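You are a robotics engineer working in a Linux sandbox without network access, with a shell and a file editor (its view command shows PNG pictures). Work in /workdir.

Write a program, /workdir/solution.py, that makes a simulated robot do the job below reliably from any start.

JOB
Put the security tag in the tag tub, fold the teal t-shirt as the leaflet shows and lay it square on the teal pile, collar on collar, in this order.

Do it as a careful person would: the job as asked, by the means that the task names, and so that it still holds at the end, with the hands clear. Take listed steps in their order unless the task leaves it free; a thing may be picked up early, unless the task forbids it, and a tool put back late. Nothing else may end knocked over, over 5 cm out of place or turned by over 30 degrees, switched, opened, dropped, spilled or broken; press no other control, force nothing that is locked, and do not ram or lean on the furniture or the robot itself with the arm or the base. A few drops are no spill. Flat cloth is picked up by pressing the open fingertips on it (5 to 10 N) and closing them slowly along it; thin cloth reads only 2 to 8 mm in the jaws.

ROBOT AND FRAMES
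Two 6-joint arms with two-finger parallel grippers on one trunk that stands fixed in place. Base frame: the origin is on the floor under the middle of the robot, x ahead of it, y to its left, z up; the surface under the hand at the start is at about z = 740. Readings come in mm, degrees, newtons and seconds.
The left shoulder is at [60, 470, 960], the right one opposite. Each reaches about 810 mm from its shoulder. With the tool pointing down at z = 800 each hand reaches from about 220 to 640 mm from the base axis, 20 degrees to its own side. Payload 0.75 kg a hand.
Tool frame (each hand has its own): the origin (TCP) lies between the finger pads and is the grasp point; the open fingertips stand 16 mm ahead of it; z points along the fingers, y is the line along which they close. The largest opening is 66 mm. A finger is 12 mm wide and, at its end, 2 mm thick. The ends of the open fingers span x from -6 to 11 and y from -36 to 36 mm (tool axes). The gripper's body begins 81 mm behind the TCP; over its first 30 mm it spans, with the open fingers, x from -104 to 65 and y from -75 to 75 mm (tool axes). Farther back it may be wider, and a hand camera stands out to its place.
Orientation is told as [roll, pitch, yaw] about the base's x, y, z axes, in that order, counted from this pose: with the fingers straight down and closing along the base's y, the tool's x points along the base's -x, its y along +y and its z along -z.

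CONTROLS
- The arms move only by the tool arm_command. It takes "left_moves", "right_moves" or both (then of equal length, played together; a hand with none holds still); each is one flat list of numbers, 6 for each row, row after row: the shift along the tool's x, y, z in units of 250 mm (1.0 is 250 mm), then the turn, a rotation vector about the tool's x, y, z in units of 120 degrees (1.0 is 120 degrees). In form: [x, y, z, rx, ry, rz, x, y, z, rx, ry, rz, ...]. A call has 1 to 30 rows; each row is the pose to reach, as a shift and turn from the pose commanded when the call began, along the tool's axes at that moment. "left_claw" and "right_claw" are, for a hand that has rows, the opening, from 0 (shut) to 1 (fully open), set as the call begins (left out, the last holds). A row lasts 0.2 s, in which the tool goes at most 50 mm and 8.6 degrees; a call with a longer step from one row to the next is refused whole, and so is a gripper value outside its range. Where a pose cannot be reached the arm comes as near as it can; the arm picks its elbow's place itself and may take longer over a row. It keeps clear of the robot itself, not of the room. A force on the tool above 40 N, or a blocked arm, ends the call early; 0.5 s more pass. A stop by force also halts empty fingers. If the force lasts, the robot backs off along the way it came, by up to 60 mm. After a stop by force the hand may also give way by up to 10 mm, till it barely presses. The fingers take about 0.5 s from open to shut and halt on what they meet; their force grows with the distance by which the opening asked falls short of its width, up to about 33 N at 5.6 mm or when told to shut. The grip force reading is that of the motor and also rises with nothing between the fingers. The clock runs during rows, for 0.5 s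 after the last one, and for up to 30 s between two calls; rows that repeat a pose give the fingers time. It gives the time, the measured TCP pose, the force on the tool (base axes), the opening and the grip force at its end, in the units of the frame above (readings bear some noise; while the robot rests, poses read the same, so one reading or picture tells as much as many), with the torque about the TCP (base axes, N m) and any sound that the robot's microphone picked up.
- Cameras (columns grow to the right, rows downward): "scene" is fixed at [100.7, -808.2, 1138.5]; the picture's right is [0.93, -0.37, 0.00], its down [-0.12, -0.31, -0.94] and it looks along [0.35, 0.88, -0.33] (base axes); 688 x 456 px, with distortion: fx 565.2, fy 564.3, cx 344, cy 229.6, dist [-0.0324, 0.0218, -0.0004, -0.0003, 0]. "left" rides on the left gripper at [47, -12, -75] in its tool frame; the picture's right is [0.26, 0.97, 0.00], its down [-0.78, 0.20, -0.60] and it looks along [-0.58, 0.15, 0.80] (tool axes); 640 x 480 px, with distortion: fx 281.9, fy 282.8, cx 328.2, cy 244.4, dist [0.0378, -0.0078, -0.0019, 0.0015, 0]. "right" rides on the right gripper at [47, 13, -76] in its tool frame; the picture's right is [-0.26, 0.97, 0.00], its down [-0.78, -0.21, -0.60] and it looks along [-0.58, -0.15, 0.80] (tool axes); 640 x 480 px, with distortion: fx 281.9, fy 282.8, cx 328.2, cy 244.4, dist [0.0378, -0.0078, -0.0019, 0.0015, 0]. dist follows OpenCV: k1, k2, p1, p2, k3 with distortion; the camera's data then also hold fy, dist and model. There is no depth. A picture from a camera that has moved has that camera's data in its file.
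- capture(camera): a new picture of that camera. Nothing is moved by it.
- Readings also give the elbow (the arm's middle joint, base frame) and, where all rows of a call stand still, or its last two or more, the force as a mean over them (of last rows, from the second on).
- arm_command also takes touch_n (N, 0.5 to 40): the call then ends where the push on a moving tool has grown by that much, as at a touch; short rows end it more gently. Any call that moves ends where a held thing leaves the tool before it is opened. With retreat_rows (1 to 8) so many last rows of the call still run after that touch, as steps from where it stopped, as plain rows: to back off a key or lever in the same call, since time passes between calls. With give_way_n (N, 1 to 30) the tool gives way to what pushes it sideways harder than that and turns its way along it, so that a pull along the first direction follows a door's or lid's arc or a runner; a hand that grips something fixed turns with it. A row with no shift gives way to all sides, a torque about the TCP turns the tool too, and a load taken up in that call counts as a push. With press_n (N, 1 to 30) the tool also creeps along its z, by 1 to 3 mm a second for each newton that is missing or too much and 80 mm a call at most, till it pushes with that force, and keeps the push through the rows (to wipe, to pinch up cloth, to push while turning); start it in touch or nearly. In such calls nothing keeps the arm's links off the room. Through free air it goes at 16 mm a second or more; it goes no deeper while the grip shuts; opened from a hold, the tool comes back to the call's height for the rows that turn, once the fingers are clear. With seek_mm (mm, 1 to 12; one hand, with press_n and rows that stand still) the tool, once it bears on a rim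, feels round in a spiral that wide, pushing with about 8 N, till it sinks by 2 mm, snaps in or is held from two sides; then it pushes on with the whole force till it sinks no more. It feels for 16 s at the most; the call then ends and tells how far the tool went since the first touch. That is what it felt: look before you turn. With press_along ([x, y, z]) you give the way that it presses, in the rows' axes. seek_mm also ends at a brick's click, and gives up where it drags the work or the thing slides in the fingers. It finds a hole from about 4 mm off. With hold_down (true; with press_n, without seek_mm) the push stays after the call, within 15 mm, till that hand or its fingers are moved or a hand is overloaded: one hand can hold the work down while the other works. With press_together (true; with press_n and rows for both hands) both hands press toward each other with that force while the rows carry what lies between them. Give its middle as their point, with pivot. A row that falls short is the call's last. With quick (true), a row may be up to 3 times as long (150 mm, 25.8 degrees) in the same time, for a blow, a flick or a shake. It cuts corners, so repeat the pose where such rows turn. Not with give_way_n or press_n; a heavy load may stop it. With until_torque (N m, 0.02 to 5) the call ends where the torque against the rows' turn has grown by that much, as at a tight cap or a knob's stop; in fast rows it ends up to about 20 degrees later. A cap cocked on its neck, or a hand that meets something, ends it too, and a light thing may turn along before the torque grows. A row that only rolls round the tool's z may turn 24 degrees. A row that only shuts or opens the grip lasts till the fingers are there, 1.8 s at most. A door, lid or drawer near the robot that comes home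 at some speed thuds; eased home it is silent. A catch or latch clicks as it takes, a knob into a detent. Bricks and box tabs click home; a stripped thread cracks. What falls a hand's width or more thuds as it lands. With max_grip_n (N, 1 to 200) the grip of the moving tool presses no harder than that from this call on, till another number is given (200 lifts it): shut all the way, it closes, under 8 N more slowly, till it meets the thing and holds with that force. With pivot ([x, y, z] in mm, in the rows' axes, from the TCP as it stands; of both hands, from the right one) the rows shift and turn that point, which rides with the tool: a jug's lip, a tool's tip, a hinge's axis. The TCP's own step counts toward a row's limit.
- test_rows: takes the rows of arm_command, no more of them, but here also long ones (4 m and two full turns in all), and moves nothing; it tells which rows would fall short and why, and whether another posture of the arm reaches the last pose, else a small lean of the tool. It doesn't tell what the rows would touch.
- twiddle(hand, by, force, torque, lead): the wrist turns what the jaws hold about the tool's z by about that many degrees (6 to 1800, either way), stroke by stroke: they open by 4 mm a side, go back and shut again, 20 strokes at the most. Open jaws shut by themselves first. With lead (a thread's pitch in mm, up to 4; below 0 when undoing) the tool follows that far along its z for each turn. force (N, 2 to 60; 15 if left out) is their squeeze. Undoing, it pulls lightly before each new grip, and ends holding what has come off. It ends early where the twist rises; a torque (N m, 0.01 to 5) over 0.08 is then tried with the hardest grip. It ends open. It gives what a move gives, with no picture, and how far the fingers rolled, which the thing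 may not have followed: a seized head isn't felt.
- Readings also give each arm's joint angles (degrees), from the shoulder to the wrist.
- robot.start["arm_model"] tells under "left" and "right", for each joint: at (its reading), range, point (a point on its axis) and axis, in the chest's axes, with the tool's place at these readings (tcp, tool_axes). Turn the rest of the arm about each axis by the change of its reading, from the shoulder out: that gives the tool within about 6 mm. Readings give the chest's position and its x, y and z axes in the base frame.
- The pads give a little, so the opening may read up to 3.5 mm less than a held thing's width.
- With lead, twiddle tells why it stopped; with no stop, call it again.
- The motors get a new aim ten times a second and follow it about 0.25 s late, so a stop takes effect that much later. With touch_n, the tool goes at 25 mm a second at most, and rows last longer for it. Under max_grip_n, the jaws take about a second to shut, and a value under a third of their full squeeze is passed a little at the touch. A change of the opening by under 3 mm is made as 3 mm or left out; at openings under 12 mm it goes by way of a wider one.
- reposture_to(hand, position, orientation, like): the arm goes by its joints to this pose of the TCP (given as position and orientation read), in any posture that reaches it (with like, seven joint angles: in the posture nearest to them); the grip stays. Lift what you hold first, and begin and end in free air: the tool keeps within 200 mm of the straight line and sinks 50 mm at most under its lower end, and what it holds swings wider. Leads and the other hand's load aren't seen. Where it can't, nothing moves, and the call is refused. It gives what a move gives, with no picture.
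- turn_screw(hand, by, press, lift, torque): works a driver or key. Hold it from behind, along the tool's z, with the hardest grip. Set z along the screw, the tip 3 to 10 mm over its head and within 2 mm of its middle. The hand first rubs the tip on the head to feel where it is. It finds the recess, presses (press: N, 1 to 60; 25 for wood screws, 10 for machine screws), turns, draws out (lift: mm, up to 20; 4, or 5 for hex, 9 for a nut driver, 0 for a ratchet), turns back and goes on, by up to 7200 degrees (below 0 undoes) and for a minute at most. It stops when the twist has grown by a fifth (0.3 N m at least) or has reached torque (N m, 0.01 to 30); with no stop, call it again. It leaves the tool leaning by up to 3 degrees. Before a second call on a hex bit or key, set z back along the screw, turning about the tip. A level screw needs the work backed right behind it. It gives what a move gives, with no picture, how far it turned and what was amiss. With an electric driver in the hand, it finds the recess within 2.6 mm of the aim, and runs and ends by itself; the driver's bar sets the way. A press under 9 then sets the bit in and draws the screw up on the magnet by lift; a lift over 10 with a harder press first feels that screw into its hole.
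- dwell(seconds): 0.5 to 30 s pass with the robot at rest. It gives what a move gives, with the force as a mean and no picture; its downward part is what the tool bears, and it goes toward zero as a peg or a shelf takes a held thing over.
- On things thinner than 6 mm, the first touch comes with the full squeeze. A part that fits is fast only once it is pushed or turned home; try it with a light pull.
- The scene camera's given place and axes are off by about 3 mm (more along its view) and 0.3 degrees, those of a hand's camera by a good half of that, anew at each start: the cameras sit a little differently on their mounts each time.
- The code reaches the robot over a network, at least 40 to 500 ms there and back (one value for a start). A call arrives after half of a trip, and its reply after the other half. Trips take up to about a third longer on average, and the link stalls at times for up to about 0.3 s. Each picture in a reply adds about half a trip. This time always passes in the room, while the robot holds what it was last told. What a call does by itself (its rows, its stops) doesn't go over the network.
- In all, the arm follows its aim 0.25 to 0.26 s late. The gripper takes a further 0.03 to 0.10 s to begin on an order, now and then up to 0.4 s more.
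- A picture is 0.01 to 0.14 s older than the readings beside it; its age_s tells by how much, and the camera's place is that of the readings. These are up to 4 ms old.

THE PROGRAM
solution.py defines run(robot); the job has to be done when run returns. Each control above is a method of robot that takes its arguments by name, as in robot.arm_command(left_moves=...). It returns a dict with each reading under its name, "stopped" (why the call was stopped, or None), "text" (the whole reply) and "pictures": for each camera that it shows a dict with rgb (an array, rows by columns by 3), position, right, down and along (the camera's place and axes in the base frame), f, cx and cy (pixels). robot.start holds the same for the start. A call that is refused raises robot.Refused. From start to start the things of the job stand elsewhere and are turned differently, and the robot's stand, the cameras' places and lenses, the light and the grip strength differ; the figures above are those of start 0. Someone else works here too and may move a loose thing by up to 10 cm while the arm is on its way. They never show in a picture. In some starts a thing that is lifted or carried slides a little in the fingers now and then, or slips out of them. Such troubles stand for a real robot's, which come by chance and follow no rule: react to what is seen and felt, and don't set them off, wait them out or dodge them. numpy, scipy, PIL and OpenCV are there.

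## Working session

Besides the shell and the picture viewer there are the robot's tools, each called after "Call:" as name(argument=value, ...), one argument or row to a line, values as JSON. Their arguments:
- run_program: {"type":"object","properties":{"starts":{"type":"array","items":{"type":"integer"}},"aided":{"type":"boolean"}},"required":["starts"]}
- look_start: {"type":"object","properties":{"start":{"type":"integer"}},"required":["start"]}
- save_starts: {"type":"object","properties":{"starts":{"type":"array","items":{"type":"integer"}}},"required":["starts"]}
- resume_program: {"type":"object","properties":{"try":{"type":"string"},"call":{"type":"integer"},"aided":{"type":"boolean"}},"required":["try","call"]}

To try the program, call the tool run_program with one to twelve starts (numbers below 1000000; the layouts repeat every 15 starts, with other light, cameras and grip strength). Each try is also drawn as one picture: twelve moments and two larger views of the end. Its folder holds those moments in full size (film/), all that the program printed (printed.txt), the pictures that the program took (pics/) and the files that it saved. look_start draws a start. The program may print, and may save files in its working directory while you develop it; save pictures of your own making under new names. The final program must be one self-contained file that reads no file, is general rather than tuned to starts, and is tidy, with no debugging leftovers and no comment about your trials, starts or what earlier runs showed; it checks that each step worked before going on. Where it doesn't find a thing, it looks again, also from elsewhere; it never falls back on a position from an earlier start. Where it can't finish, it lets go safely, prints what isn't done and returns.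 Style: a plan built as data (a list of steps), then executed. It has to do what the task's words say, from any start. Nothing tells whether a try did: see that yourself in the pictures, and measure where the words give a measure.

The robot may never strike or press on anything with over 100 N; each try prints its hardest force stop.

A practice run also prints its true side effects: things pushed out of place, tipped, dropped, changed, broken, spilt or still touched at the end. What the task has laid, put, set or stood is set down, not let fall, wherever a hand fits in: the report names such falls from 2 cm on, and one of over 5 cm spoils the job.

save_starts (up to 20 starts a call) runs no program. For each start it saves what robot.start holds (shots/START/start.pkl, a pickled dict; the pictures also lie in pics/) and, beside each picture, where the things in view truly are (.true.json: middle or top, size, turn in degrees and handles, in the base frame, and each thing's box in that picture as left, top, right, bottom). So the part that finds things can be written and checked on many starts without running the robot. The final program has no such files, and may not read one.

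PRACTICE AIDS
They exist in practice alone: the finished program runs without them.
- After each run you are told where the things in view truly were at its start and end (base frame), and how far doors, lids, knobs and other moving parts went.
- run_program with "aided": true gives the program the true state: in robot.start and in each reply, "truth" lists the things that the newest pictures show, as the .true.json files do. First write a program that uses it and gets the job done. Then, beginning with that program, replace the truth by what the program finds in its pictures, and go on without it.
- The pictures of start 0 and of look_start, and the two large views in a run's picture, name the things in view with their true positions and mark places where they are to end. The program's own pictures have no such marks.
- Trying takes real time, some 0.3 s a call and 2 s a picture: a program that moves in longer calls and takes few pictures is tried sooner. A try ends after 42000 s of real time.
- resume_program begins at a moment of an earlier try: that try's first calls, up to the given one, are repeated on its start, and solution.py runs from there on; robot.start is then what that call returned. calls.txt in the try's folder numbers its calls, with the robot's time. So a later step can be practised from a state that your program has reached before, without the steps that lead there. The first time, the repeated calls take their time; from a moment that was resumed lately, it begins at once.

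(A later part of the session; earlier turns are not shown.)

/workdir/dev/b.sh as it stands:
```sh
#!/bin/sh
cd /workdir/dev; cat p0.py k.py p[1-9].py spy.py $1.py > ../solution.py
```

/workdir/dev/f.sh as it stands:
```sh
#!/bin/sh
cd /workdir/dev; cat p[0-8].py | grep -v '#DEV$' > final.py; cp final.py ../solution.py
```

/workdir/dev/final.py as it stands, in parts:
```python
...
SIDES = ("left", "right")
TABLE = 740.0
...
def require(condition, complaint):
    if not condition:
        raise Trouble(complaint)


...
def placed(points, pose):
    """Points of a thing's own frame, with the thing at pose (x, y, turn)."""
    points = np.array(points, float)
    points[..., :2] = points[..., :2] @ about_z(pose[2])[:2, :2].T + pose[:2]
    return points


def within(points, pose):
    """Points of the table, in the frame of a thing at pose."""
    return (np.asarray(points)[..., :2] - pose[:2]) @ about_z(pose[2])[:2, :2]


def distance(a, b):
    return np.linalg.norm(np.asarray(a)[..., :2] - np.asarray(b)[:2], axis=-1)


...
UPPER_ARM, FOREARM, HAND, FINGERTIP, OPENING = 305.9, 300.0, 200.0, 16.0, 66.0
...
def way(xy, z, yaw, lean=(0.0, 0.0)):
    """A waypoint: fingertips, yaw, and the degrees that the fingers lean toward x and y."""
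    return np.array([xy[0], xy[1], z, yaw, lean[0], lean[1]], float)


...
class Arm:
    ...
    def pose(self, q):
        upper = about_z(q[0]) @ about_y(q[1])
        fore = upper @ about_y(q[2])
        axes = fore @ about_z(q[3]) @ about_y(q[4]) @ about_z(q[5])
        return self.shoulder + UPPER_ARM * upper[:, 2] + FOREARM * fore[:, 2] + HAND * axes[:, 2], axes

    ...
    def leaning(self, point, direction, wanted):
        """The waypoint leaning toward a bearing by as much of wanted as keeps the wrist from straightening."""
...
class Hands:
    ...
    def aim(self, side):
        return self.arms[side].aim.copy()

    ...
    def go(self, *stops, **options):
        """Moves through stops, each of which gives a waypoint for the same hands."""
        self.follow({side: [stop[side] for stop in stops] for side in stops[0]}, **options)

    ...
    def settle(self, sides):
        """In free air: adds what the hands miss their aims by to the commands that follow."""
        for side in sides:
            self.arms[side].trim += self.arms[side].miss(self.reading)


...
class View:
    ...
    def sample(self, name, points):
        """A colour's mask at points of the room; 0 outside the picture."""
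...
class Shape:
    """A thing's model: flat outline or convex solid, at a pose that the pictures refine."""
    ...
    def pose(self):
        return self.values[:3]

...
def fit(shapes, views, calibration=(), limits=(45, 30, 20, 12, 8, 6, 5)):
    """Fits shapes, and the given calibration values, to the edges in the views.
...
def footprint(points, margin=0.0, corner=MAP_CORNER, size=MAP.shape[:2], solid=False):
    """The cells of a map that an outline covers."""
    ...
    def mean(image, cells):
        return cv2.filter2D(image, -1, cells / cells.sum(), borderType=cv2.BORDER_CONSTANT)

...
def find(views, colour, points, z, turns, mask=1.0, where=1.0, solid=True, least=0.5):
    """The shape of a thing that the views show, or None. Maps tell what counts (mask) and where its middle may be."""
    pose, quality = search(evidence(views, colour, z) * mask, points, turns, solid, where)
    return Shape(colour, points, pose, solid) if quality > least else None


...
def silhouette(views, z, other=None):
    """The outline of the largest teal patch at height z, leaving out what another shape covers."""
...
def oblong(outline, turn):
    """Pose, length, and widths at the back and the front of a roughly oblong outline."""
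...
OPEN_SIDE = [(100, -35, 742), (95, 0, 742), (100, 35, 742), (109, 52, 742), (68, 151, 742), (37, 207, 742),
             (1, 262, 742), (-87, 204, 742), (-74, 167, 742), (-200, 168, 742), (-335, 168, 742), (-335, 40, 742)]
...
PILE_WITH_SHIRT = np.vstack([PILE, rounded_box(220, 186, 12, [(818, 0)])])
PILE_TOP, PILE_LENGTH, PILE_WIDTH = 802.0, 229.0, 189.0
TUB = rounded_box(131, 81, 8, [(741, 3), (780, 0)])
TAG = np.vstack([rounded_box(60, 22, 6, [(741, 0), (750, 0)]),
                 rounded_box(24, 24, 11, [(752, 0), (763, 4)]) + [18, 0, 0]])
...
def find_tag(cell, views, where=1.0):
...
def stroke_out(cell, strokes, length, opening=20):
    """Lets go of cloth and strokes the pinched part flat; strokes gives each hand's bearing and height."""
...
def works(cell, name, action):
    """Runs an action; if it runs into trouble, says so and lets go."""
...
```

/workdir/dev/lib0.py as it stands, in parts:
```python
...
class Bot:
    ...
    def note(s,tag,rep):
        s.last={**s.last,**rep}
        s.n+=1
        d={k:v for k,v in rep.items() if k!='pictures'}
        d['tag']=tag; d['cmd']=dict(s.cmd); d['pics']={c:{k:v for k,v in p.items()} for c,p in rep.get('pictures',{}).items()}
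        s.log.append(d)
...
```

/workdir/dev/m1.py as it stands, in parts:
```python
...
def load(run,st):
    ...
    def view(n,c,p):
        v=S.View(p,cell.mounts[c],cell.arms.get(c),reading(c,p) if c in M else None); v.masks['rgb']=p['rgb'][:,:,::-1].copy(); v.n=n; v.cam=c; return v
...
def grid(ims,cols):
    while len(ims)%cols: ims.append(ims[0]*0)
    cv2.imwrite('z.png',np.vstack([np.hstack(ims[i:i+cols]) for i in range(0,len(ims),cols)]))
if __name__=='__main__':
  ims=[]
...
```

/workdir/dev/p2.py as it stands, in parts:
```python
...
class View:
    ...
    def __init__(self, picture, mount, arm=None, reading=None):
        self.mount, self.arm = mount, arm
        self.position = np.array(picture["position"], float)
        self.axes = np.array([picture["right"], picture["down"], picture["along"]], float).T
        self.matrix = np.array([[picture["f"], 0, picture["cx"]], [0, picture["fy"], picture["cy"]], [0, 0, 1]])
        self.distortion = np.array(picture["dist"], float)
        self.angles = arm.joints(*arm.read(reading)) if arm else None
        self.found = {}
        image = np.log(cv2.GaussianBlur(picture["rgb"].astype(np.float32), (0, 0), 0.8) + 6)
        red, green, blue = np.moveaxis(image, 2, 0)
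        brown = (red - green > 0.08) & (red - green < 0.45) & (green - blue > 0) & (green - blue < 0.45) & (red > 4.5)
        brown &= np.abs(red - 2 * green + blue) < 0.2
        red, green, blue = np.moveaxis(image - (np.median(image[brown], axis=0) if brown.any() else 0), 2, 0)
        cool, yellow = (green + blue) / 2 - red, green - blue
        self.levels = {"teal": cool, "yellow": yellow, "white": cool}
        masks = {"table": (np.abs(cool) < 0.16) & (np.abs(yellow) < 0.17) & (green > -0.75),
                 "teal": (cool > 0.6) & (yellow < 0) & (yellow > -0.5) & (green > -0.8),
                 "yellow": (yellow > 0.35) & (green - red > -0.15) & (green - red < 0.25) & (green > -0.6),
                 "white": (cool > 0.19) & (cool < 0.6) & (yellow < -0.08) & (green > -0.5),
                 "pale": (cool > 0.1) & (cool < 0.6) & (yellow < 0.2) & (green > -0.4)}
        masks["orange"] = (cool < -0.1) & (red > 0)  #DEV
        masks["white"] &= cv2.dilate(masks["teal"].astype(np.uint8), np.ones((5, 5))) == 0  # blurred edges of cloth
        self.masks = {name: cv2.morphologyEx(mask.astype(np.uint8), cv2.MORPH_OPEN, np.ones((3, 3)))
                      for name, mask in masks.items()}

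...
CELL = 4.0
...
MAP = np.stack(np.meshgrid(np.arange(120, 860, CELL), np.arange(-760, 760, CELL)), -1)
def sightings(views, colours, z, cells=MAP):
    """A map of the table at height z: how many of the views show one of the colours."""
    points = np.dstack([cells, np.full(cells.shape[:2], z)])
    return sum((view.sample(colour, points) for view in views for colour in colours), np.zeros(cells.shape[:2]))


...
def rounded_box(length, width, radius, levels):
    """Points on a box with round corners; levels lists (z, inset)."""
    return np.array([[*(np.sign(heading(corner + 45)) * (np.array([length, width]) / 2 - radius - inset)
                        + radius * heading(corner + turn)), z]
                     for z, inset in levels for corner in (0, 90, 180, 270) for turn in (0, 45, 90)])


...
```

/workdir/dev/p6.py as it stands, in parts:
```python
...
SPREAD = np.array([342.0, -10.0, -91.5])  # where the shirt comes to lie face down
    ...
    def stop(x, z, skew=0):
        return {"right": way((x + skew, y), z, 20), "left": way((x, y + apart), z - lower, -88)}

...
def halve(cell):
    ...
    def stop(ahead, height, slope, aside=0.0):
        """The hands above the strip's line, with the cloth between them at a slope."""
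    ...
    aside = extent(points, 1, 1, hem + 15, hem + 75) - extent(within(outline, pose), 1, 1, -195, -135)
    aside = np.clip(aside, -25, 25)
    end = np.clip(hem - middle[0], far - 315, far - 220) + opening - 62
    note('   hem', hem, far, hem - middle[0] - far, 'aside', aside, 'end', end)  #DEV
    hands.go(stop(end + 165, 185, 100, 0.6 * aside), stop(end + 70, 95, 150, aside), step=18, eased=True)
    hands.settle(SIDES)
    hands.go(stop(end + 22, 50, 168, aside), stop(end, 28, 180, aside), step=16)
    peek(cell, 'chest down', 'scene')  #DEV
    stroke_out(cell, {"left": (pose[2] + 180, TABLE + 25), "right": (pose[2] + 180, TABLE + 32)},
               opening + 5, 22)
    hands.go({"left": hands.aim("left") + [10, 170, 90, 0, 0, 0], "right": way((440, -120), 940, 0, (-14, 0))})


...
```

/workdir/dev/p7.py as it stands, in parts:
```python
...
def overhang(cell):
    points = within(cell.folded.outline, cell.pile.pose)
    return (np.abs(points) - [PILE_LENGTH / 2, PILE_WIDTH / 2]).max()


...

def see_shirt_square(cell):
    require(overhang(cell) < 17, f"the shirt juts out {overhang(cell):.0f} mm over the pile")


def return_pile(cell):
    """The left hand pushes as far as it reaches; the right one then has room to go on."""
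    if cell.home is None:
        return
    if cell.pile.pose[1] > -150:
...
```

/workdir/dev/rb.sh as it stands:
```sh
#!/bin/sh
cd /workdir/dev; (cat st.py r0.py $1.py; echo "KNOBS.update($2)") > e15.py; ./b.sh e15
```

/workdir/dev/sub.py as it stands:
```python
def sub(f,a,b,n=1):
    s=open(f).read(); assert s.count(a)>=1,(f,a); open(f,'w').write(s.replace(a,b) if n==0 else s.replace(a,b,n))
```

View /workdir/dev/z.png

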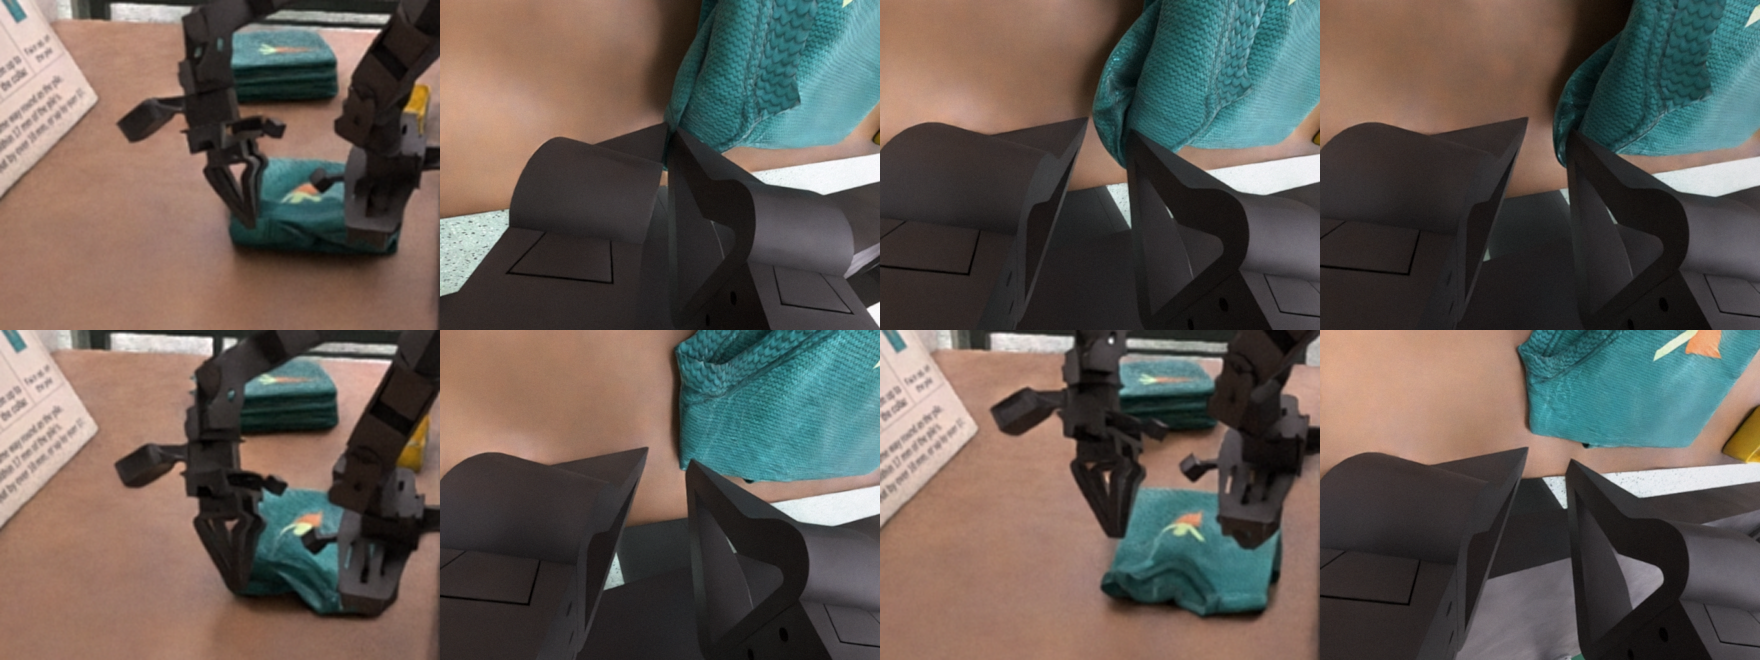

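```bash
cd /workdir/dev; ./f.sh; cd ../runs; for d in $(grep -l 'chest down' 0[3-6]*/notes.txt | xargs grep -l SHIRT | tail -22); do echo "$d $(grep -B1 -E '#### (chest down|ov packet)' $d | grep SHIRT | sed -e 's/\.0//g' -e 's/SHIRT//' -e 's/open.*//' | head -2 | tr '\n' '|' | tr -s ' ') $(grep -m1 '   packet' $d | cut -c1-70)"; done; cat ../dev/r1[0-5].py | head -70
```

```text
038_start45/notes.txt  [[316, 34, 746], [368, 40, 747], [416, 11, 752], [373, -27, 761]] neck [349, 33, 779] top 790 | [[316, 37, 749], [368, 41, 749], [425, 17, 753], [376, -10, 759]] neck [353, 99, 742] top 774 |    packet [343.6 -13.4  84.2] 234.52446803503153 [185.7 178.7] 912.0
038_start46/notes.txt  [[317, 61, 750], [388, 51, 752], [397, 20, 750], [372, -23, 760]] neck [337, 40, 789] top 802 | [[316, 64, 749], [394, 59, 752], [406, 28, 753], [379, -9, 765]] neck [346, 100, 742] top 780 |    packet [334.6  -6.   87.4] 220.5125131098688 [178.6 178.4] 912.0
038_start47/notes.txt  [[299, 28, 747], [347, 30, 747], [388, 3, 749], [346, -17, 759]] neck [333, 22, 780] top 789 | [[299, 27, 748], [347, 29, 748], [389, 3, 749], [346, -18, 760]] neck [334, 80, 742] top 779 |    packet [326.5 -36.1  89.5] 224.0588762984255 [184.1 174.1] 1056.0
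038_start48/notes.txt  [[327, 38, 748], [402, 43, 747], [370, -13, 744], [390, -17, 758]] neck [351, 45, 777] top 784 | [[327, 41, 748], [403, 47, 750], [377, 1, 745], [395, -5, 761]] neck [371, 98, 748] top 776 |    packet [351.2 -12.6  84.5] 236.40793390403496 [182.5 168.8] 1040.0
038_start50/notes.txt  [[321, 42, 750], [388, 48, 746], [417, 6, 749], [395, -2, 766]] neck [358, 53, 780] top 792 | [[321, 42, 750], [386, 46, 748], [416, 4, 749], [394, -4, 768]] neck [357, 92, 742] top 784 |    packet [342.9 -14.1  91.2] 222.05609430057743 [171.7 172.7] 992.0
038_start52/notes.txt  [[293, 42, 748], [357, 52, 744], [402, 25, 748], [369, 17, 768]] neck [330, 51, 780] top 790 | [[294, 42, 750], [357, 53, 749], [403, 25, 749], [369, 15, 769]] neck [317, 111, 747] top 779 |    packet [323.3   2.6  96.1] 235.2257137054648 [181.4 155.7] 560.0
038_start53/notes.txt  [[310, 69, 747], [366, 69, 747], [359, 23, 754], [393, 8, 760]] neck [335, 62, 776] top 793 | [[310, 69, 748], [365, 69, 749], [359, 22, 754], [393, 7, 761]] neck [319, 107, 742] top 784 |    packet [337.8   2.   94.6] 224.53285764396247 [177.7 176.3] 752.0
038_start54/notes.txt  [[336, 38, 750], [379, 34, 748], [428, -21, 760], [377, -51, 772]] neck [353, 22, 784] top 792 | [[337, 37, 749], [378, 34, 749], [428, -20, 763], [376, -53, 773]] neck [364, 70, 742] top 783 |    packet [346.8 -28.6  87.3] 227.20999185786678 [176.7 172.8] 832.0
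038_start55/notes.txt  [[318, 40, 746], [372, 38, 746], [425, -14, 766], [364, -35, 769]] neck [345, 31, 771] top 789 | [[318, 40, 747], [370, 37, 748], [425, -15, 767], [364, -37, 768]] neck [351, 80, 742] top 785 |    packet [336.2 -25.1  81.8] 223.60925410885523 [177.6 174.5] 848.0
038_start56/notes.txt  [[311, 49, 752], [356, 40, 748], [410, -8, 748], [376, -17, 768]] neck [342, 58, 779] top 787 | [[310, 46, 750], [353, 36, 748], [409, -11, 749], [376, -22, 768]] neck [342, 66, 742] top 785 |    packet [344.  -26.2  88.1] 210.82126661513547 [176.  168.7] 864.0
056_start60/notes.txt  [[315, 25, 746], [378, 40, 745], [428, -6, 751], [275, -18, 749]] neck [360, 33, 777] top 791 | [[316, 25, 748], [376, 39, 748], [427, -6, 753], [275, -18, 749]] neck [353, 88, 742] top 780 |    packet [344.3 -25.4  90.5] 229.017810282905 [185.3 175.8] 496.0
056_start61/notes.txt  [[329, 42, 749], [381, 40, 750], [425, -20, 751], [369, -27, 769]] neck [339, 29, 778] top 793 | [[325, 53, 748], [381, 56, 748], [439, 15, 752], [380, 2, 769]] neck [350, 100, 742] top 777 |    packet [348.   -7.1  86.6] 227.31147954930722 [181.8 178. ] 816.0
056_start62/notes.txt  [[324, 54, 747], [383, 52, 746], [394, 40, 746], [386, 0, 766]] neck [355, 53, 767] top 787 | [[325, 53, 749], [381, 49, 752], [392, 38, 748], [385, -3, 768]] neck [359, 103, 742] top 782 |    packet [348.4  -5.9  88.2] 226.20213616469158 [188.2 172. ] 848.0
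056_start63/notes.txt  [[312, 28, 749], [375, 37, 756], [380, -25, 749], [378, -25, 765]] neck [348, 25, 790] top 808 | [[312, 29, 749], [377, 36, 756], [383, -16, 749], [383, -16, 768]] neck [354, 80, 747] top 777 |    packet [332.1 -25.5  90. ] 232.99925161440635 [172.1 175.9] 928.0
056_start64/notes.txt  [[327, 52, 749], [399, 50, 753], [420, 15, 748], [394, -25, 770]] neck [364, 34, 787] top 794 | [[326, 51, 749], [398, 50, 749], [421, 15, 749], [394, -24, 770]] neck [372, 87, 750] top 782 |    packet [352.3 -17.6  91.4] 225.07967305137734 [179.9 182.4] 992.0
056_start65/notes.txt  [[314, 18, 748], [367, 28, 751], [391, 12, 748], [385, -13, 755]] neck [352, 32, 771] top 786 | [[315, 16, 749], [369, 27, 753], [392, 11, 750], [386, -13, 759]] neck [358, 74, 744] top 780 |    packet [336. -35.  90.] 218.00027079485506 [188. 180.] 1072.0
056_start66/notes.txt  [[322, 37, 749], [380, 40, 748], [427, -3, 758], [374, -28, 770]] neck [337, 28, 777] top 797 | [[321, 40, 751], [382, 44, 748], [430, -2, 759], [375, -21, 768]] neck [345, 86, 742] top 776 |    packet [339.4 -20.7  84.8] 227.3389034708129 [180.3 180.9] 912.0
056_start67/notes.txt  [[300, 57, 746], [365, 62, 756], [395, 22, 747], [403, 11, 763]] neck [343, 47, 781] top 787 | [[299, 56, 750], [363, 63, 754], [395, 21, 748], [405, 11, 762]] neck [339, 93, 744] top 779 |    packet [343.4 -11.6  95.3] 219.75260163884076 [170.2 176.6] 1024.0
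056_start68/notes.txt  [[320, 66, 747], [386, 69, 746], [361, 36, 745], [387, 1, 757]] neck [332, 73, 781] top 792 | [[318, 70, 749], [385, 74, 749], [359, 41, 746], [386, 11, 756]] neck [324, 118, 742] top 783 |    packet [341.4   9.2  94.1] 231.26418278783746 [181.1 179.8] 992.0
056_start72/notes.txt  [[317, 42, 752], [382, 50, 749], [408, 13, 753], [366, -26, 765]] neck [353, 33, 780] top 796 | [[318, 40, 753], [381, 50, 750], [407, 12, 756], [365, -27, 766]] neck [348, 93, 749] top 778 |    packet [342.9 -14.   91.1] 229.8261405681044 [184.3 179.9] 832.0
056_start73/notes.txt  [[311, 34, 748], [375, 37, 745], [421, -20, 759], [371, -14, 767]] neck [348, 36, 765] top 785 | [[312, 33, 749], [374, 36, 748], [420, -22, 761], [370, -15, 768]] neck [353, 92, 750] top 776 |    packet [335.  -21.8  86.9] 228.63642186547784 [183.9 180.9] 832.0
056_start74/notes.txt  [[326, 41, 747], [383, 46, 746], [462, -8, 747], [369, -15, 761]] neck [362, 39, 768] top 791 | [[328, 41, 748], [381, 44, 749], [460, -8, 744], [368, -17, 762]] neck [362, 98, 742] top 776 |    packet [342.5 -11.2  83.4] 228.59233997224084 [186.9 187.8] 816.0
def trial(cell):
    cell.folded = Folded(0, 0, 0, 0)
    for f in (see_shirt_on_pile, square_up, see_shirt_square): works(cell, 'a', f)
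def trial(cell):
    cell.folded = Folded(0, 0, 0, 0)
    works(cell, 'a', see_shirt_on_pile)
    hands, pose = cell.hands, cell.pile.pose
    def stop(ahead, half, up=4):
        return {side: cell.arms[side].within_reach(way(
            placed((ahead, sign * half), pose), PILE_TOP + up, pose[2] - 90, 16 * heading(pose[2] - 90 * sign)))
            for side, sign in zip(SIDES, (1, -1))}
    points = within(cell.folded.outline, pose)
    ahead, out = farthest(np.c_[points[:, 0], np.abs(points[:, 1])], 90)
    ahead = np.clip(ahead, -75, 75)
    hands.go(stop(ahead, out + 40, 110), stop(ahead, out + 40), stop(ahead, out + 15), opening=30)
    peek(cell, 'p0', 'scene', 'right')
    for half in (103, 92):
        hands.settle(SIDES)
        hands.go(stop(ahead, half), step=10)
    peek(cell, 'p1', 'scene', 'right')
    hands.go(stop(ahead, out + 20, 12), step=25)
    peek(cell, 'p2', 'scene', 'right')
def trial(cell):
    cell.laid = False
    cell.folded = Folded(ASIDE, 229, 0, placed(rounded_box(229, 189, 8, [(750, 0)]), ASIDE)[:, :2])
    for f in (see_both, lay_on_pile, see_shirt_on_pile): works(cell, 'a', f)
def trial(cell):
    hands, pose = cell.hands, cell.pile.pose
    peek(cell, 'a', 'scene')
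    for u, v in ((30, -25), (0, -25), (-30, -25), (15, 0)):
        p = cell.arms['right'].within_reach(way(placed((u, v), pose), PILE_TOP + 12, pose[2]))
        hands.go({'right': raised(p, 60)}, opening=24); hands.settle(['right'])
        hands.go({'right': p}, step=12); hands.go({'right': raised(p, 60)})
        peek(cell, 'a', 'scene')
def trial(cell):
    cell.folded = Folded(np.array([350, 0, -90.]), 229, 0, None)
    for f in (survey, see_packet, draw_aside, see_packet_aside, fetch_pile, see_both, lay_on_pile, see_shirt_on_pile): works(cell, 'a', f)
def trial(cell):
    peek(cell, 'x', 'scene', 'right')
    pose = np.array(piles()[-1], float); cell.pile.values = pose.copy()
    cell.folded = Folded(pose, 229, 0, None); cell.laid = True
    see_shirt_on_pile(cell); square_up(cell)
```

```bash
cd /workdir/dev; PYTHONPATH=. python3 - <<'E'
from sub import sub
sub('p6.py','''    hands.settle(SIDES)
    hands.go(stop(end + 22, 50, 168, aside), stop(end, 28, 180, aside), step=16)
''','''    hands.settle(SIDES)
    # Leaning back, the fingers slip out of the tuft that they hold instead of dragging it along.
    grips["left"] = cell.arms["left"].leaning(stop(end - 56, 25, 180, aside)["left"], pose[2] + 10, 23)
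    note('   lean', grips["left"])  #DEV
    hands.go(stop(end + 22, 50, 168, aside), stop(end, 28, 180, aside), step=16)
''')
sub('p6.py','''    stroke_out(cell, {"left": (pose[2] + 180, TABLE + 25), "right": (pose[2] + 180, TABLE + 32)},
               opening + 5, 22)
    hands.go({"left": hands.aim("left") + [10, 170, 90, 0, 0, 0], "right": way((440, -120), 940, 0, (-14, 0))})
''','''    stroke_out(cell, {"left": (pose[2] + 180, TABLE + 21), "right": (pose[2] + 180, TABLE + 32)}, opening + 5, 22)
    hands.go({"left": way(hands.aim("left")[:2] + (10, 170), 925, pose[2] - 90),
              "right": way((440, -120), 940, 0, (-14, 0))}, opening=OPENING)
''')
E
cat > r19.py <<'E'
def trial(cell):
    cell.shirt = Shape('teal', OPEN_SIDE, SPREAD, False)
    for f in (see_strip, halve, see_packet): works(cell, 'a', f)
E
./rb.sh r19 ""
cat > m4.py <<'E'
"""m4.py RUN:START ... : the print on the laid shirt"""
from m1 import *
from multiprocessing import Pool
def one(a):
    run,st=a.split(':'); cell,P,view=load(int(run),st)
    scenes=[i for i,q in enumerate(P) if q[1]=='scene']
    k=max(i for i in range(len(P)-1) if P[i][1]=='right' and P[i+1][1]=='left'); j=max(i for i in scenes if i<k)
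    V=[view(*q) for q in P[j-2:j+1]]; pile=S.find(V,'teal',S.PILE,790,range(-48,61,6),S.footprint([(460,-110)]*2,170),least=0.2); S.fit([pile],V,limits=(30,20,12,8,5)); pose=pile.pose
    out=[]; txt=f'{a}'
    for v,z in ((V[1],802),(view(*P[k]),822)):
        X,Y=np.meshgrid(np.arange(130,-130,-2.),np.arange(110,-110,-2.),indexing='ij'); pts=S.placed(np.dstack([X,Y,np.full_like(X,z)]),pose)
        v.masks['print']=cv2.morphologyEx((v.levels['teal']<0.35).astype(np.uint8),cv2.MORPH_OPEN,np.ones((3,3)))
        m=(v.sample('print',pts)>0)&(np.abs(Y)<68)&(X>-95)&(X<75)
        im=np.ascontiguousarray(v.sample('rgb',pts).astype(np.uint8)); im[m]=(0,0,255); out.append(im)
        q=np.c_[X[m],Y[m]]
        txt+=f' | area {m.sum()*4} mid {q.mean(0) if len(q) else None} ptp {np.ptp(q,axis=0) if len(q) else None}'
    o=S.silhouette([v],815); p,L,W=S.oblong(o,pose[2]); txt+=f' L {L:.0f} W {W} turn {p[2]-pose[2]:.0f}'
    cv2.putText(out[1],st,(2,12),0,0.4,(0,255,255),1)
    return txt,out[1]
if __name__=='__main__':
    R=Pool(4).map(one,sys.argv[1:])
    for t,_ in R: print(t)
    grid([r[1] for r in R],13)
E
python3 m4.py $(ls -d ../runs/06[12]_* ../runs/*_start212 ../runs/*_start223 | sed -e 's/.*runs\/0//' -e 's/_start/:/' | awk -F: '$1>60 || !s[$2]++') 2>&1 | tail -30
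```

```text
42:212 | area 1620 mid [-42.   3.] ptp [90. 28.] | area 1456 mid [-25.  10.] ptp [82. 28.] L 219 W [177. 194.] turn 3
42:223 | area 1672 mid [-42.   3.] ptp [90. 32.] | area 1148 mid [-19.  14.] ptp [76. 24.] L 221 W [182. 198.] turn 1
61:300 | area 1560 mid [-44.   4.] ptp [90. 26.] | area 1408 mid [-8.  6.] ptp [76. 28.] L 227 W [188. 201.] turn -2
61:302 | area 1480 mid [-45.   3.] ptp [84. 28.] | area 1056 mid [-16.  -3.] ptp [70. 24.] L 219 W [178. 188.] turn -2
61:303 | area 1672 mid [-39.   3.] ptp [90. 34.] | area 1524 mid [-15.  -1.] ptp [90. 26.] L 224 W [189. 195.] turn -0
61:304 | area 1452 mid [-43.   4.] ptp [80. 28.] | area 1312 mid [-22.  15.] ptp [78. 26.] L 220 W [183. 197.] turn 1
61:305 | area 1696 mid [-39.   1.] ptp [94. 34.] | area 1472 mid [-21.  12.] ptp [92. 26.] L 223 W [184. 198.] turn 2
61:307 | area 1488 mid [-45.   4.] ptp [90. 26.] | area 1300 mid [-30.   6.] ptp [78. 26.] L 213 W [164. 186.] turn 1
61:308 | area 1532 mid [-44.   3.] ptp [88. 28.] | area 1604 mid [-33.   9.] ptp [92. 30.] L 214 W [175. 180.] turn -2
61:309 | area 1588 mid [-43.   2.] ptp [90. 30.] | area 1056 mid [-27.  13.] ptp [70. 24.] L 222 W [183. 202.] turn -0
61:310 | area 1520 mid [-44.   3.] ptp [88. 28.] | area 1236 mid [-22.  -3.] ptp [76. 24.] L 223 W [187. 201.] turn -1
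61:311 | area 1588 mid [-48.   2.] ptp [84. 28.] | area 1304 mid [-33.  11.] ptp [80. 24.] L 219 W [187. 195.] turn -1
61:313 | area 1636 mid [-41.   4.] ptp [90. 32.] | area 1568 mid [-26.   1.] ptp [86. 30.] L 214 W [178. 191.] turn -1
61:314 | area 1428 mid [-45.   3.] ptp [80. 28.] | area 1360 mid [-16.  -1.] ptp [76. 28.] L 223 W [169. 188.] turn -3
62:405 | area 1536 mid [-42.   6.] ptp [90. 28.] | area 1172 mid [-33.  11.] ptp [76. 22.] L 212 W [179. 193.] turn -1
62:406 | area 1440 mid [-43.   3.] ptp [88. 28.] | area 1292 mid [-39.   4.] ptp [72. 26.] L 211 W [178. 196.] turn -2
62:407 | area 1252 mid [-50.   4.] ptp [72. 28.] | area 1476 mid [-20.  -1.] ptp [90. 26.] L 222 W [177. 192.] turn -1
62:408 | area 1540 mid [-40.   3.] ptp [88. 28.] | area 1380 mid [-22.   7.] ptp [76. 30.] L 221 W [173. 194.] turn 0
62:409 | area 1532 mid [-42.   3.] ptp [88. 28.] | area 1336 mid [-19.   6.] ptp [78. 26.] L 222 W [184. 194.] turn -2
62:411 | area 1704 mid [-40.   3.] ptp [92. 32.] | area 1440 mid [-15.  10.] ptp [86. 28.] L 223 W [187. 196.] turn 0
62:413 | area 1624 mid [-41.   3.] ptp [90. 32.] | area 1492 mid [-7.  4.] ptp [88. 26.] L 223 W [184. 200.] turn -1
62:414 | area 1504 mid [-43.   3.] ptp [88. 30.] | area 1264 mid [-30.  -5.] ptp [76. 26.] L 218 W [183. 193.] turn -1
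62:415 | area 1704 mid [-40.   4.] ptp [90. 36.] | area 1284 mid [-24.   8.] ptp [92. 24.] L 217 W [178. 187.] turn 0
62:416 | area 1720 mid [-41.   2.] ptp [92. 32.] | area 1592 mid [-24.   7.] ptp [88. 30.] L 222 W [187. 196.] turn 2
62:417 | area 1532 mid [-42.   2.] ptp [88. 28.] | area 980 mid [  5. -20.] ptp [74. 24.] L 235 W [182. 189.] turn -1
62:419 | area 1484 mid [-43.   3.] ptp [86. 28.] | area 1384 mid [-25.   5.] ptp [78. 26.] L 211 W [186. 199.] turn -1
```

Call:
resume_program(
  try="062_start417",
  call=95,
  aided=true,
)

```text
start 417: the program ran to its end; ended at 193 s after 24 calls; force stops 0; side effects: none; picture: runs/069_start417/film.png
truly, at the start (base frame, mm): security tag middle [410.0, 323.0, 751.0], turned 26.0 degrees; tag tub top [264.0, -344.0, 744.0], turned -95.0 degrees; teal t-shirt middle [431.0, 1.0, 744.0], its own corners (two of the hem, then the upper outer ends) [[221.0, 162.0, 745.0], [522.0, 23.0, 747.0], [551.0, -254.0, 743.0], [469.0, 242.0, 741.0]], the middle of its top edge [596.0, 8.0, 742.0], 75% lying open; tag tub middle [264.0, -344.0, 760.0], turned -95.0 degrees; folded teal t-shirt middle [482.0, -482.0, 792.0], turned -73.0 degrees; folded teal t-shirt middle [486.0, -475.0, 771.0], turned -72.0 degrees
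truly, at the end (base frame, mm): security tag middle [260.0, -345.0, 755.0], turned 39.0 degrees; tag tub top [264.0, -344.0, 744.0], turned -95.0 degrees; teal t-shirt middle [340.0, -44.0, 754.0], its own corners (two of the hem, then the upper outer ends) [[313.0, 24.0, 753.0], [365.0, 27.0, 749.0], [400.0, -25.0, 752.0], [370.0, -28.0, 770.0]], the middle of its top edge [338.0, 69.0, 742.0], 27% lying open; tag tub middle [264.0, -344.0, 760.0], turned -95.0 degrees
```

View /workdir/dev/z.png

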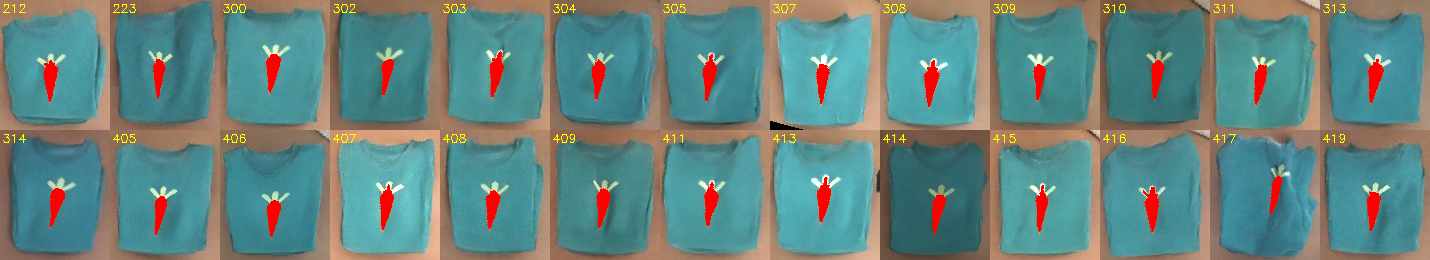

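```bash
cd /workdir/dev; cat ../runs/069*/notes.txt | tail -24 | cut -c1-200; cat s16.py
```

```text
#### chest up
   hem 87.8878972237192 164 -267.7516066359385 aside 4.865299731230081 end -119.75160663593849
 15 t=178.5 w=304 l n=15 at=[ 272.1  -22.4  831.  -185.1   -3.1    0.2] miss=[ 1.3 -1.7  3.9] F=[  7.  -15.1  -2.3] g=3.0 gf=10.3 
 15 t=178.5 w=304 r n=15 at=[402.8 -33.9 839.1  -4.3 -14.1   1.6] miss=[-2.5 -0.2 -4. ] F=[-14.9 -17.5  -0.7] g=2.3 gf=32.8 
   lean [ 283.8  101.3  765.  -184.7   -1.   -21.9]
 16 t=180.7 w=327 l n=8 at=[ 277.9   43.6  771.8 -184.6   -0.9  -22.5] miss=[ 1.2  1.7 -3.7] F=[ 2.1 -3.5  1.1] g=3.0 gf=10.8 
 16 t=180.7 w=327 r n=8 at=[406.3  35.4 770.3  -4.9 -15.2  18.6] miss=[-0.6  0.1 -2.4] F=[-14.9 -16.    3.2] g=2.3 gf=32.8 
 17 capture {'camera': 'scene'}
    SHIRT [[313.0, 23.0, 754.0], [365.0, 27.0, 747.0], [400.0, -24.0, 751.0], [371.0, -27.0, 768.0]] neck [341.0, 24.0, 796.0] top 800.0 open 0.23
#### chest down
 18 t=182.5 w=349 l n=1 at=[ 276.9   45.6  770.9 -184.6   -1.4  -22.2] miss=[ 2.2 -0.1 -2.9] F=[-2.3  1.7  1. ] g=22.1 gf=0.1 
 18 t=182.5 w=349 r n=1 at=[406.3  35.8 770.4  -4.7 -15.3  18.7] miss=[-0.6 -0.3 -2.4] F=[6.4 6.7 0.5] g=22.4 gf=0.0 
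 19 t=185.7 w=373 l n=13 at=[ 282.9   98.6  838.4 -184.5   -1.   -22.3] miss=[ 0.9  2.7 -7.4] F=[ 0.   0.6 -5.4] g=22.1 gf=0.1 
 19 t=185.7 w=373 r n=13 at=[414.2  91.  839.7  -5.3  -8.   30.1] miss=[-3.8  0.3  2.2] F=[-2.3 -4.7 -3.7] g=22.4 gf=0.0 
 20 t=187.5 w=374 l n=6 at=[ 290.   269.   930.2 -184.4    0.1   -1.7] miss=[ 3.7  1.9 -5.4] F=[ 4.9 -5.5  0.2] g=66.0 gf=0.0 
 20 t=187.5 w=374 r n=6 at=[ 438.9 -120.7  935.2   -0.7  -15.     0.1] miss=[0.9 0.7 4.9] F=[17.4 13.8  2.5] g=66.0 gf=0.1 
 21 t=192.9 w=377 l n=24 at=[ 276.4  129.  1095.9    0.3    0.    -0.8] miss=[ 3.6  0.7 -6. ] F=[-4.9  9.5 -6. ] g=66.0 gf=0.1 
 21 t=192.9 w=377 r n=24 at=[ 274.9 -206.9 1085.3   -0.5   -0.2    0.2] miss=[5.1 7.  4.7] F=[7.  6.2 4.8] g=66.0 gf=0.1 
 22 capture {'camera': 'left'}
 23 capture {'camera': 'right'}
 24 capture {'camera': 'scene'}
    SHIRT [[313.0, 24.0, 753.0], [365.0, 27.0, 749.0], [400.0, -25.0, 752.0], [370.0, -28.0, 770.0]] neck [338.0, 69.0, 742.0] top 775.0 open 0.27
#### ov packet
   packet [340.5 -32.9  89.4] 225.96556847893186 [180.4 178. ] 912.0
from off import *
# s16.py tags cols RUN:START ... : every tagged view in the pile's frame, with truth
names=sys.argv[1].replace('_',' ').split(','); ims=[]
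for a in sys.argv[3:]:
    run,st=map(int,a.split(':')); L,arms,V=calibrated(run,st); F={}
    for d in L:
        for t in d.get('truth',[]):
            if 'folded' in t['name']: F[round((t['centre'][2]-750)/21)]=t
            if 'own_corners' in t: T=t
        for name in set(names)&set(d.get('tags',[])):
            P=np.array([*F[2]['centre'][:2],F[2]['yaw']+90]); C=S.own(np.array(T['corners']+[T['neck']],float),P); c=C[:4][np.argsort(np.arctan2(C[:4,1],C[:4,0]))]
            print(st,name,' '.join(str(x.round().astype(int)) for x in c),'neck',C[4].round(),'W',round(np.ptp(c[:,1])),'top',T['top_z']-802,'pile',P.astype(int),'low',np.r_[S.own(np.array(F[0]['centre'],float),P),F[0]['yaw']-F[2]['yaw']].round() if 0 in F else '')
            v=[v for v in V if v.cam=='right' and v.n<=d['n']][-1]; v.masks['rgb']=v.rgb[:,:,::-1].copy()
            X,Y=np.meshgrid(np.arange(145,-135,-1.),np.arange(135,-135,-1.),indexing='ij')
            im=np.ascontiguousarray(v.sample('rgb',S.placed(np.dstack([X,Y,np.full_like(X,815)]),P)).astype(np.uint8))
            cv2.rectangle(im,(135-94,145-114),(135+94,145+114),(0,0,255),1); cv2.rectangle(im,(135-109,145-129),(135+109,145+129),(0,200,255),1)
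            for c in C: cv2.circle(im,(int(135-c[1]),int(145-c[0])),2,(255,0,255),-1)
            ims.append(label(im,f'{st} {name}'))
grid(ims,int(sys.argv[2]))
```

```bash
cd /workdir/dev; PYTHONPATH=. python3 - <<'E'
from sub import sub
sub('p2.py','''                 "pale": (cool > 0.1) & (cool < 0.6) & (yellow < 0.2) & (green > -0.4)}
''','''                 "pale": (cool > 0.1) & (cool < 0.6) & (yellow < 0.2) & (green > -0.4),
                 "warm": cool < 0.35}
''')
sub('p2.py','''PILE_TOP, PILE_LENGTH, PILE_WIDTH = 802.0, 229.0, 189.0
''','''PILE_TOP, PILE_LENGTH, PILE_WIDTH = 802.0, 229.0, 189.0
CHEST_PRINT = (-42, 3)  # where the shirts of the pile have it
''')
sub('p7.py','''def see_shirt_square(cell):
    require(overhang(cell) < 17, f"the shirt juts out {overhang(cell):.0f} mm over the pile")
''','''def see_shirt_square(cell):
    require(overhang(cell) < 17, f"the shirt juts out {overhang(cell):.0f} mm over the pile")
    chest = footprint(placed(rounded_box(160, 120, 8, [(0, 0)]), cell.pile.pose))
    spots = within(MAP[chest * sightings(cell.views, ["warm"], PILE_TOP + 20) > 0], cell.pile.pose)
    note('   print', len(spots), spots.mean(axis=0))  #DEV
    require(len(spots) * CELL ** 2 > 400, "the shirt does not lie face up")
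    require(distance(spots.mean(axis=0), CHEST_PRINT) < 45, "the chest of the shirt lies askew")
''')
E
./f.sh; cat > m5.py <<'E'
from m1 import *
for a in sys.argv[1:]:
    run,st=a.split(':'); cell,P,view=load(int(run),st)
    print(a,'overview',S.find_tag(cell,cell.overview).pose)
    for q in P[7:22]:
        if q[1]!='scene':
            t=S.find_tag(cell,[view(*q)]); print('  ',q[0],q[1],np.array(q[2]['position']),None if t is None else (t.pose,t.support))
E
python3 m5.py 62:417 62:409; cat ../runs/062_start4{17,09}/printed.txt
```

```text
62:417 overview [411. 327.  24.]
   10 left [375. 296. 922.] (array([411., 326.,  24.]), 48)
   18 right [ 229. -326. 1063.] None
   21 left [ 237.  161. 1206.] (array([496., 313.,  30.]), 17)
   22 right [ 238. -274. 1206.] None
   25 left [ 404.  350. 1188.] (array([496., 310.,  30.]), 18)
   26 right [ 400. -402. 1192.] (array([498., 310.,  30.]), 8)
   30 left [463. 280. 921.] (array([497., 312.,  27.]), 58)
   42 right [ 253. -352. 1062.] None
   45 right [234. -50. 923.] (array([273., -62.,  -0.]), 56)
   56 right [ 254. -355. 1064.] (array([ 264., -340.,   30.]), 0)
   58 left [ 211.  187. 1213.] None
   59 right [ 214. -251. 1207.] (array([ 263., -348.,   30.]), 1)
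   69 left [ 240.  286. 1096.] None
   70 right [ 391.  -99. 1095.] None
   84 left [ 339.  340. 1017.] (array([ 626., -734.,   15.]), 1)
62:409 overview [331. 396. -32.]
   11 left [284. 409. 917.] (array([333., 395., -29.]), 46)
   18 right [ 292. -355. 1056.] (array([ 793., -712.,   -1.]), 6)
   22 left [ 239.  162. 1202.] (array([379., 405., 168.]), 8)
   23 right [ 240. -274. 1203.] (array([ 843., -715.,  -30.]), 2)
   25 left [ 407.  349. 1188.] None
   26 right [ 408. -401. 1189.] (array([386., 403., -38.]), 7)
   30 left [339. 425. 918.] (array([383., 405., -32.]), 44)
   42 right [ 319. -378. 1055.] (array([ 825., -146.,  181.]), 8)
   45 right [252. -45. 919.] (array([295., -51.,  -2.]), 45)
   56 right [ 321. -382. 1058.] None
   58 left [ 216.  186. 1203.] None
   59 right [ 218. -253. 1205.] (array([ 853., -718.,  -30.]), 1)
   69 left [ 245.  288. 1089.] (array([854., 703.,  30.]), 1)
   70 right [ 389.  -94. 1087.] (array([ 695., -146.,  -32.]), 5)
   82 left [ 343.  338. 1019.] (array([379., 283., -10.]), 9)
put the security tag in the tub: the fingers missed the tag
put the security tag in the tub: the tag is not in the tub
Done.
put the security tag in the tub: the fingers missed the tag
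put the security tag in the tub: the tag is not in the tub
Done.Traceback (most recent call last):
  File "<stdin>", line 6, in <module>
  File "/workdir/dev/sub.py", line 2, in sub
    s=open(f).read(); assert s.count(a)>=1,(f,a); open(f,'w').write(s.replace(a,b) if n==0 else s.replace(a,b,n))
                             ^^^^^^^^^^^^^
AssertionError: ('p2.py', 'PILE_TOP, PILE_LENGTH, PILE_WIDTH = 802.0, 229.0, 189.0\n')
```

```bash
cd /workdir/dev; PYTHONPATH=. python3 - <<'E'
from sub import sub
sub('p3.py','''PILE_TOP, PILE_LENGTH, PILE_WIDTH = 802.0, 229.0, 189.0
''','''PILE_TOP, PILE_LENGTH, PILE_WIDTH = 802.0, 229.0, 189.0
CHEST_PRINT = (-42, 3)  # where the shirts of the pile have it
''')
sub('p7.py','''def see_shirt_square(cell):
    require(overhang(cell) < 17, f"the shirt juts out {overhang(cell):.0f} mm over the pile")
''','''def see_shirt_square(cell):
    require(overhang(cell) < 17, f"the shirt juts out {overhang(cell):.0f} mm over the pile")
    chest = footprint(placed(rounded_box(160, 120, 8, [(0, 0)]), cell.pile.pose))
    spots = within(MAP[chest * sightings(cell.views, ["warm"], PILE_TOP + 20) > 0], cell.pile.pose)
    note('   print', len(spots), spots.mean(axis=0))  #DEV
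    require(len(spots) * CELL ** 2 > 400, "the shirt does not lie face up")
    require(distance(spots.mean(axis=0), CHEST_PRINT) < 45, "the chest of the shirt lies askew")
''')
E
grep -n warm p*.py; ./b.sh e14
```

```text
p2.py:28:                 "warm": cool < 0.35}
p7.py:210:    spots = within(MAP[chest * sightings(cell.views, ["warm"], PILE_TOP + 20) > 0], cell.pile.pose)
```

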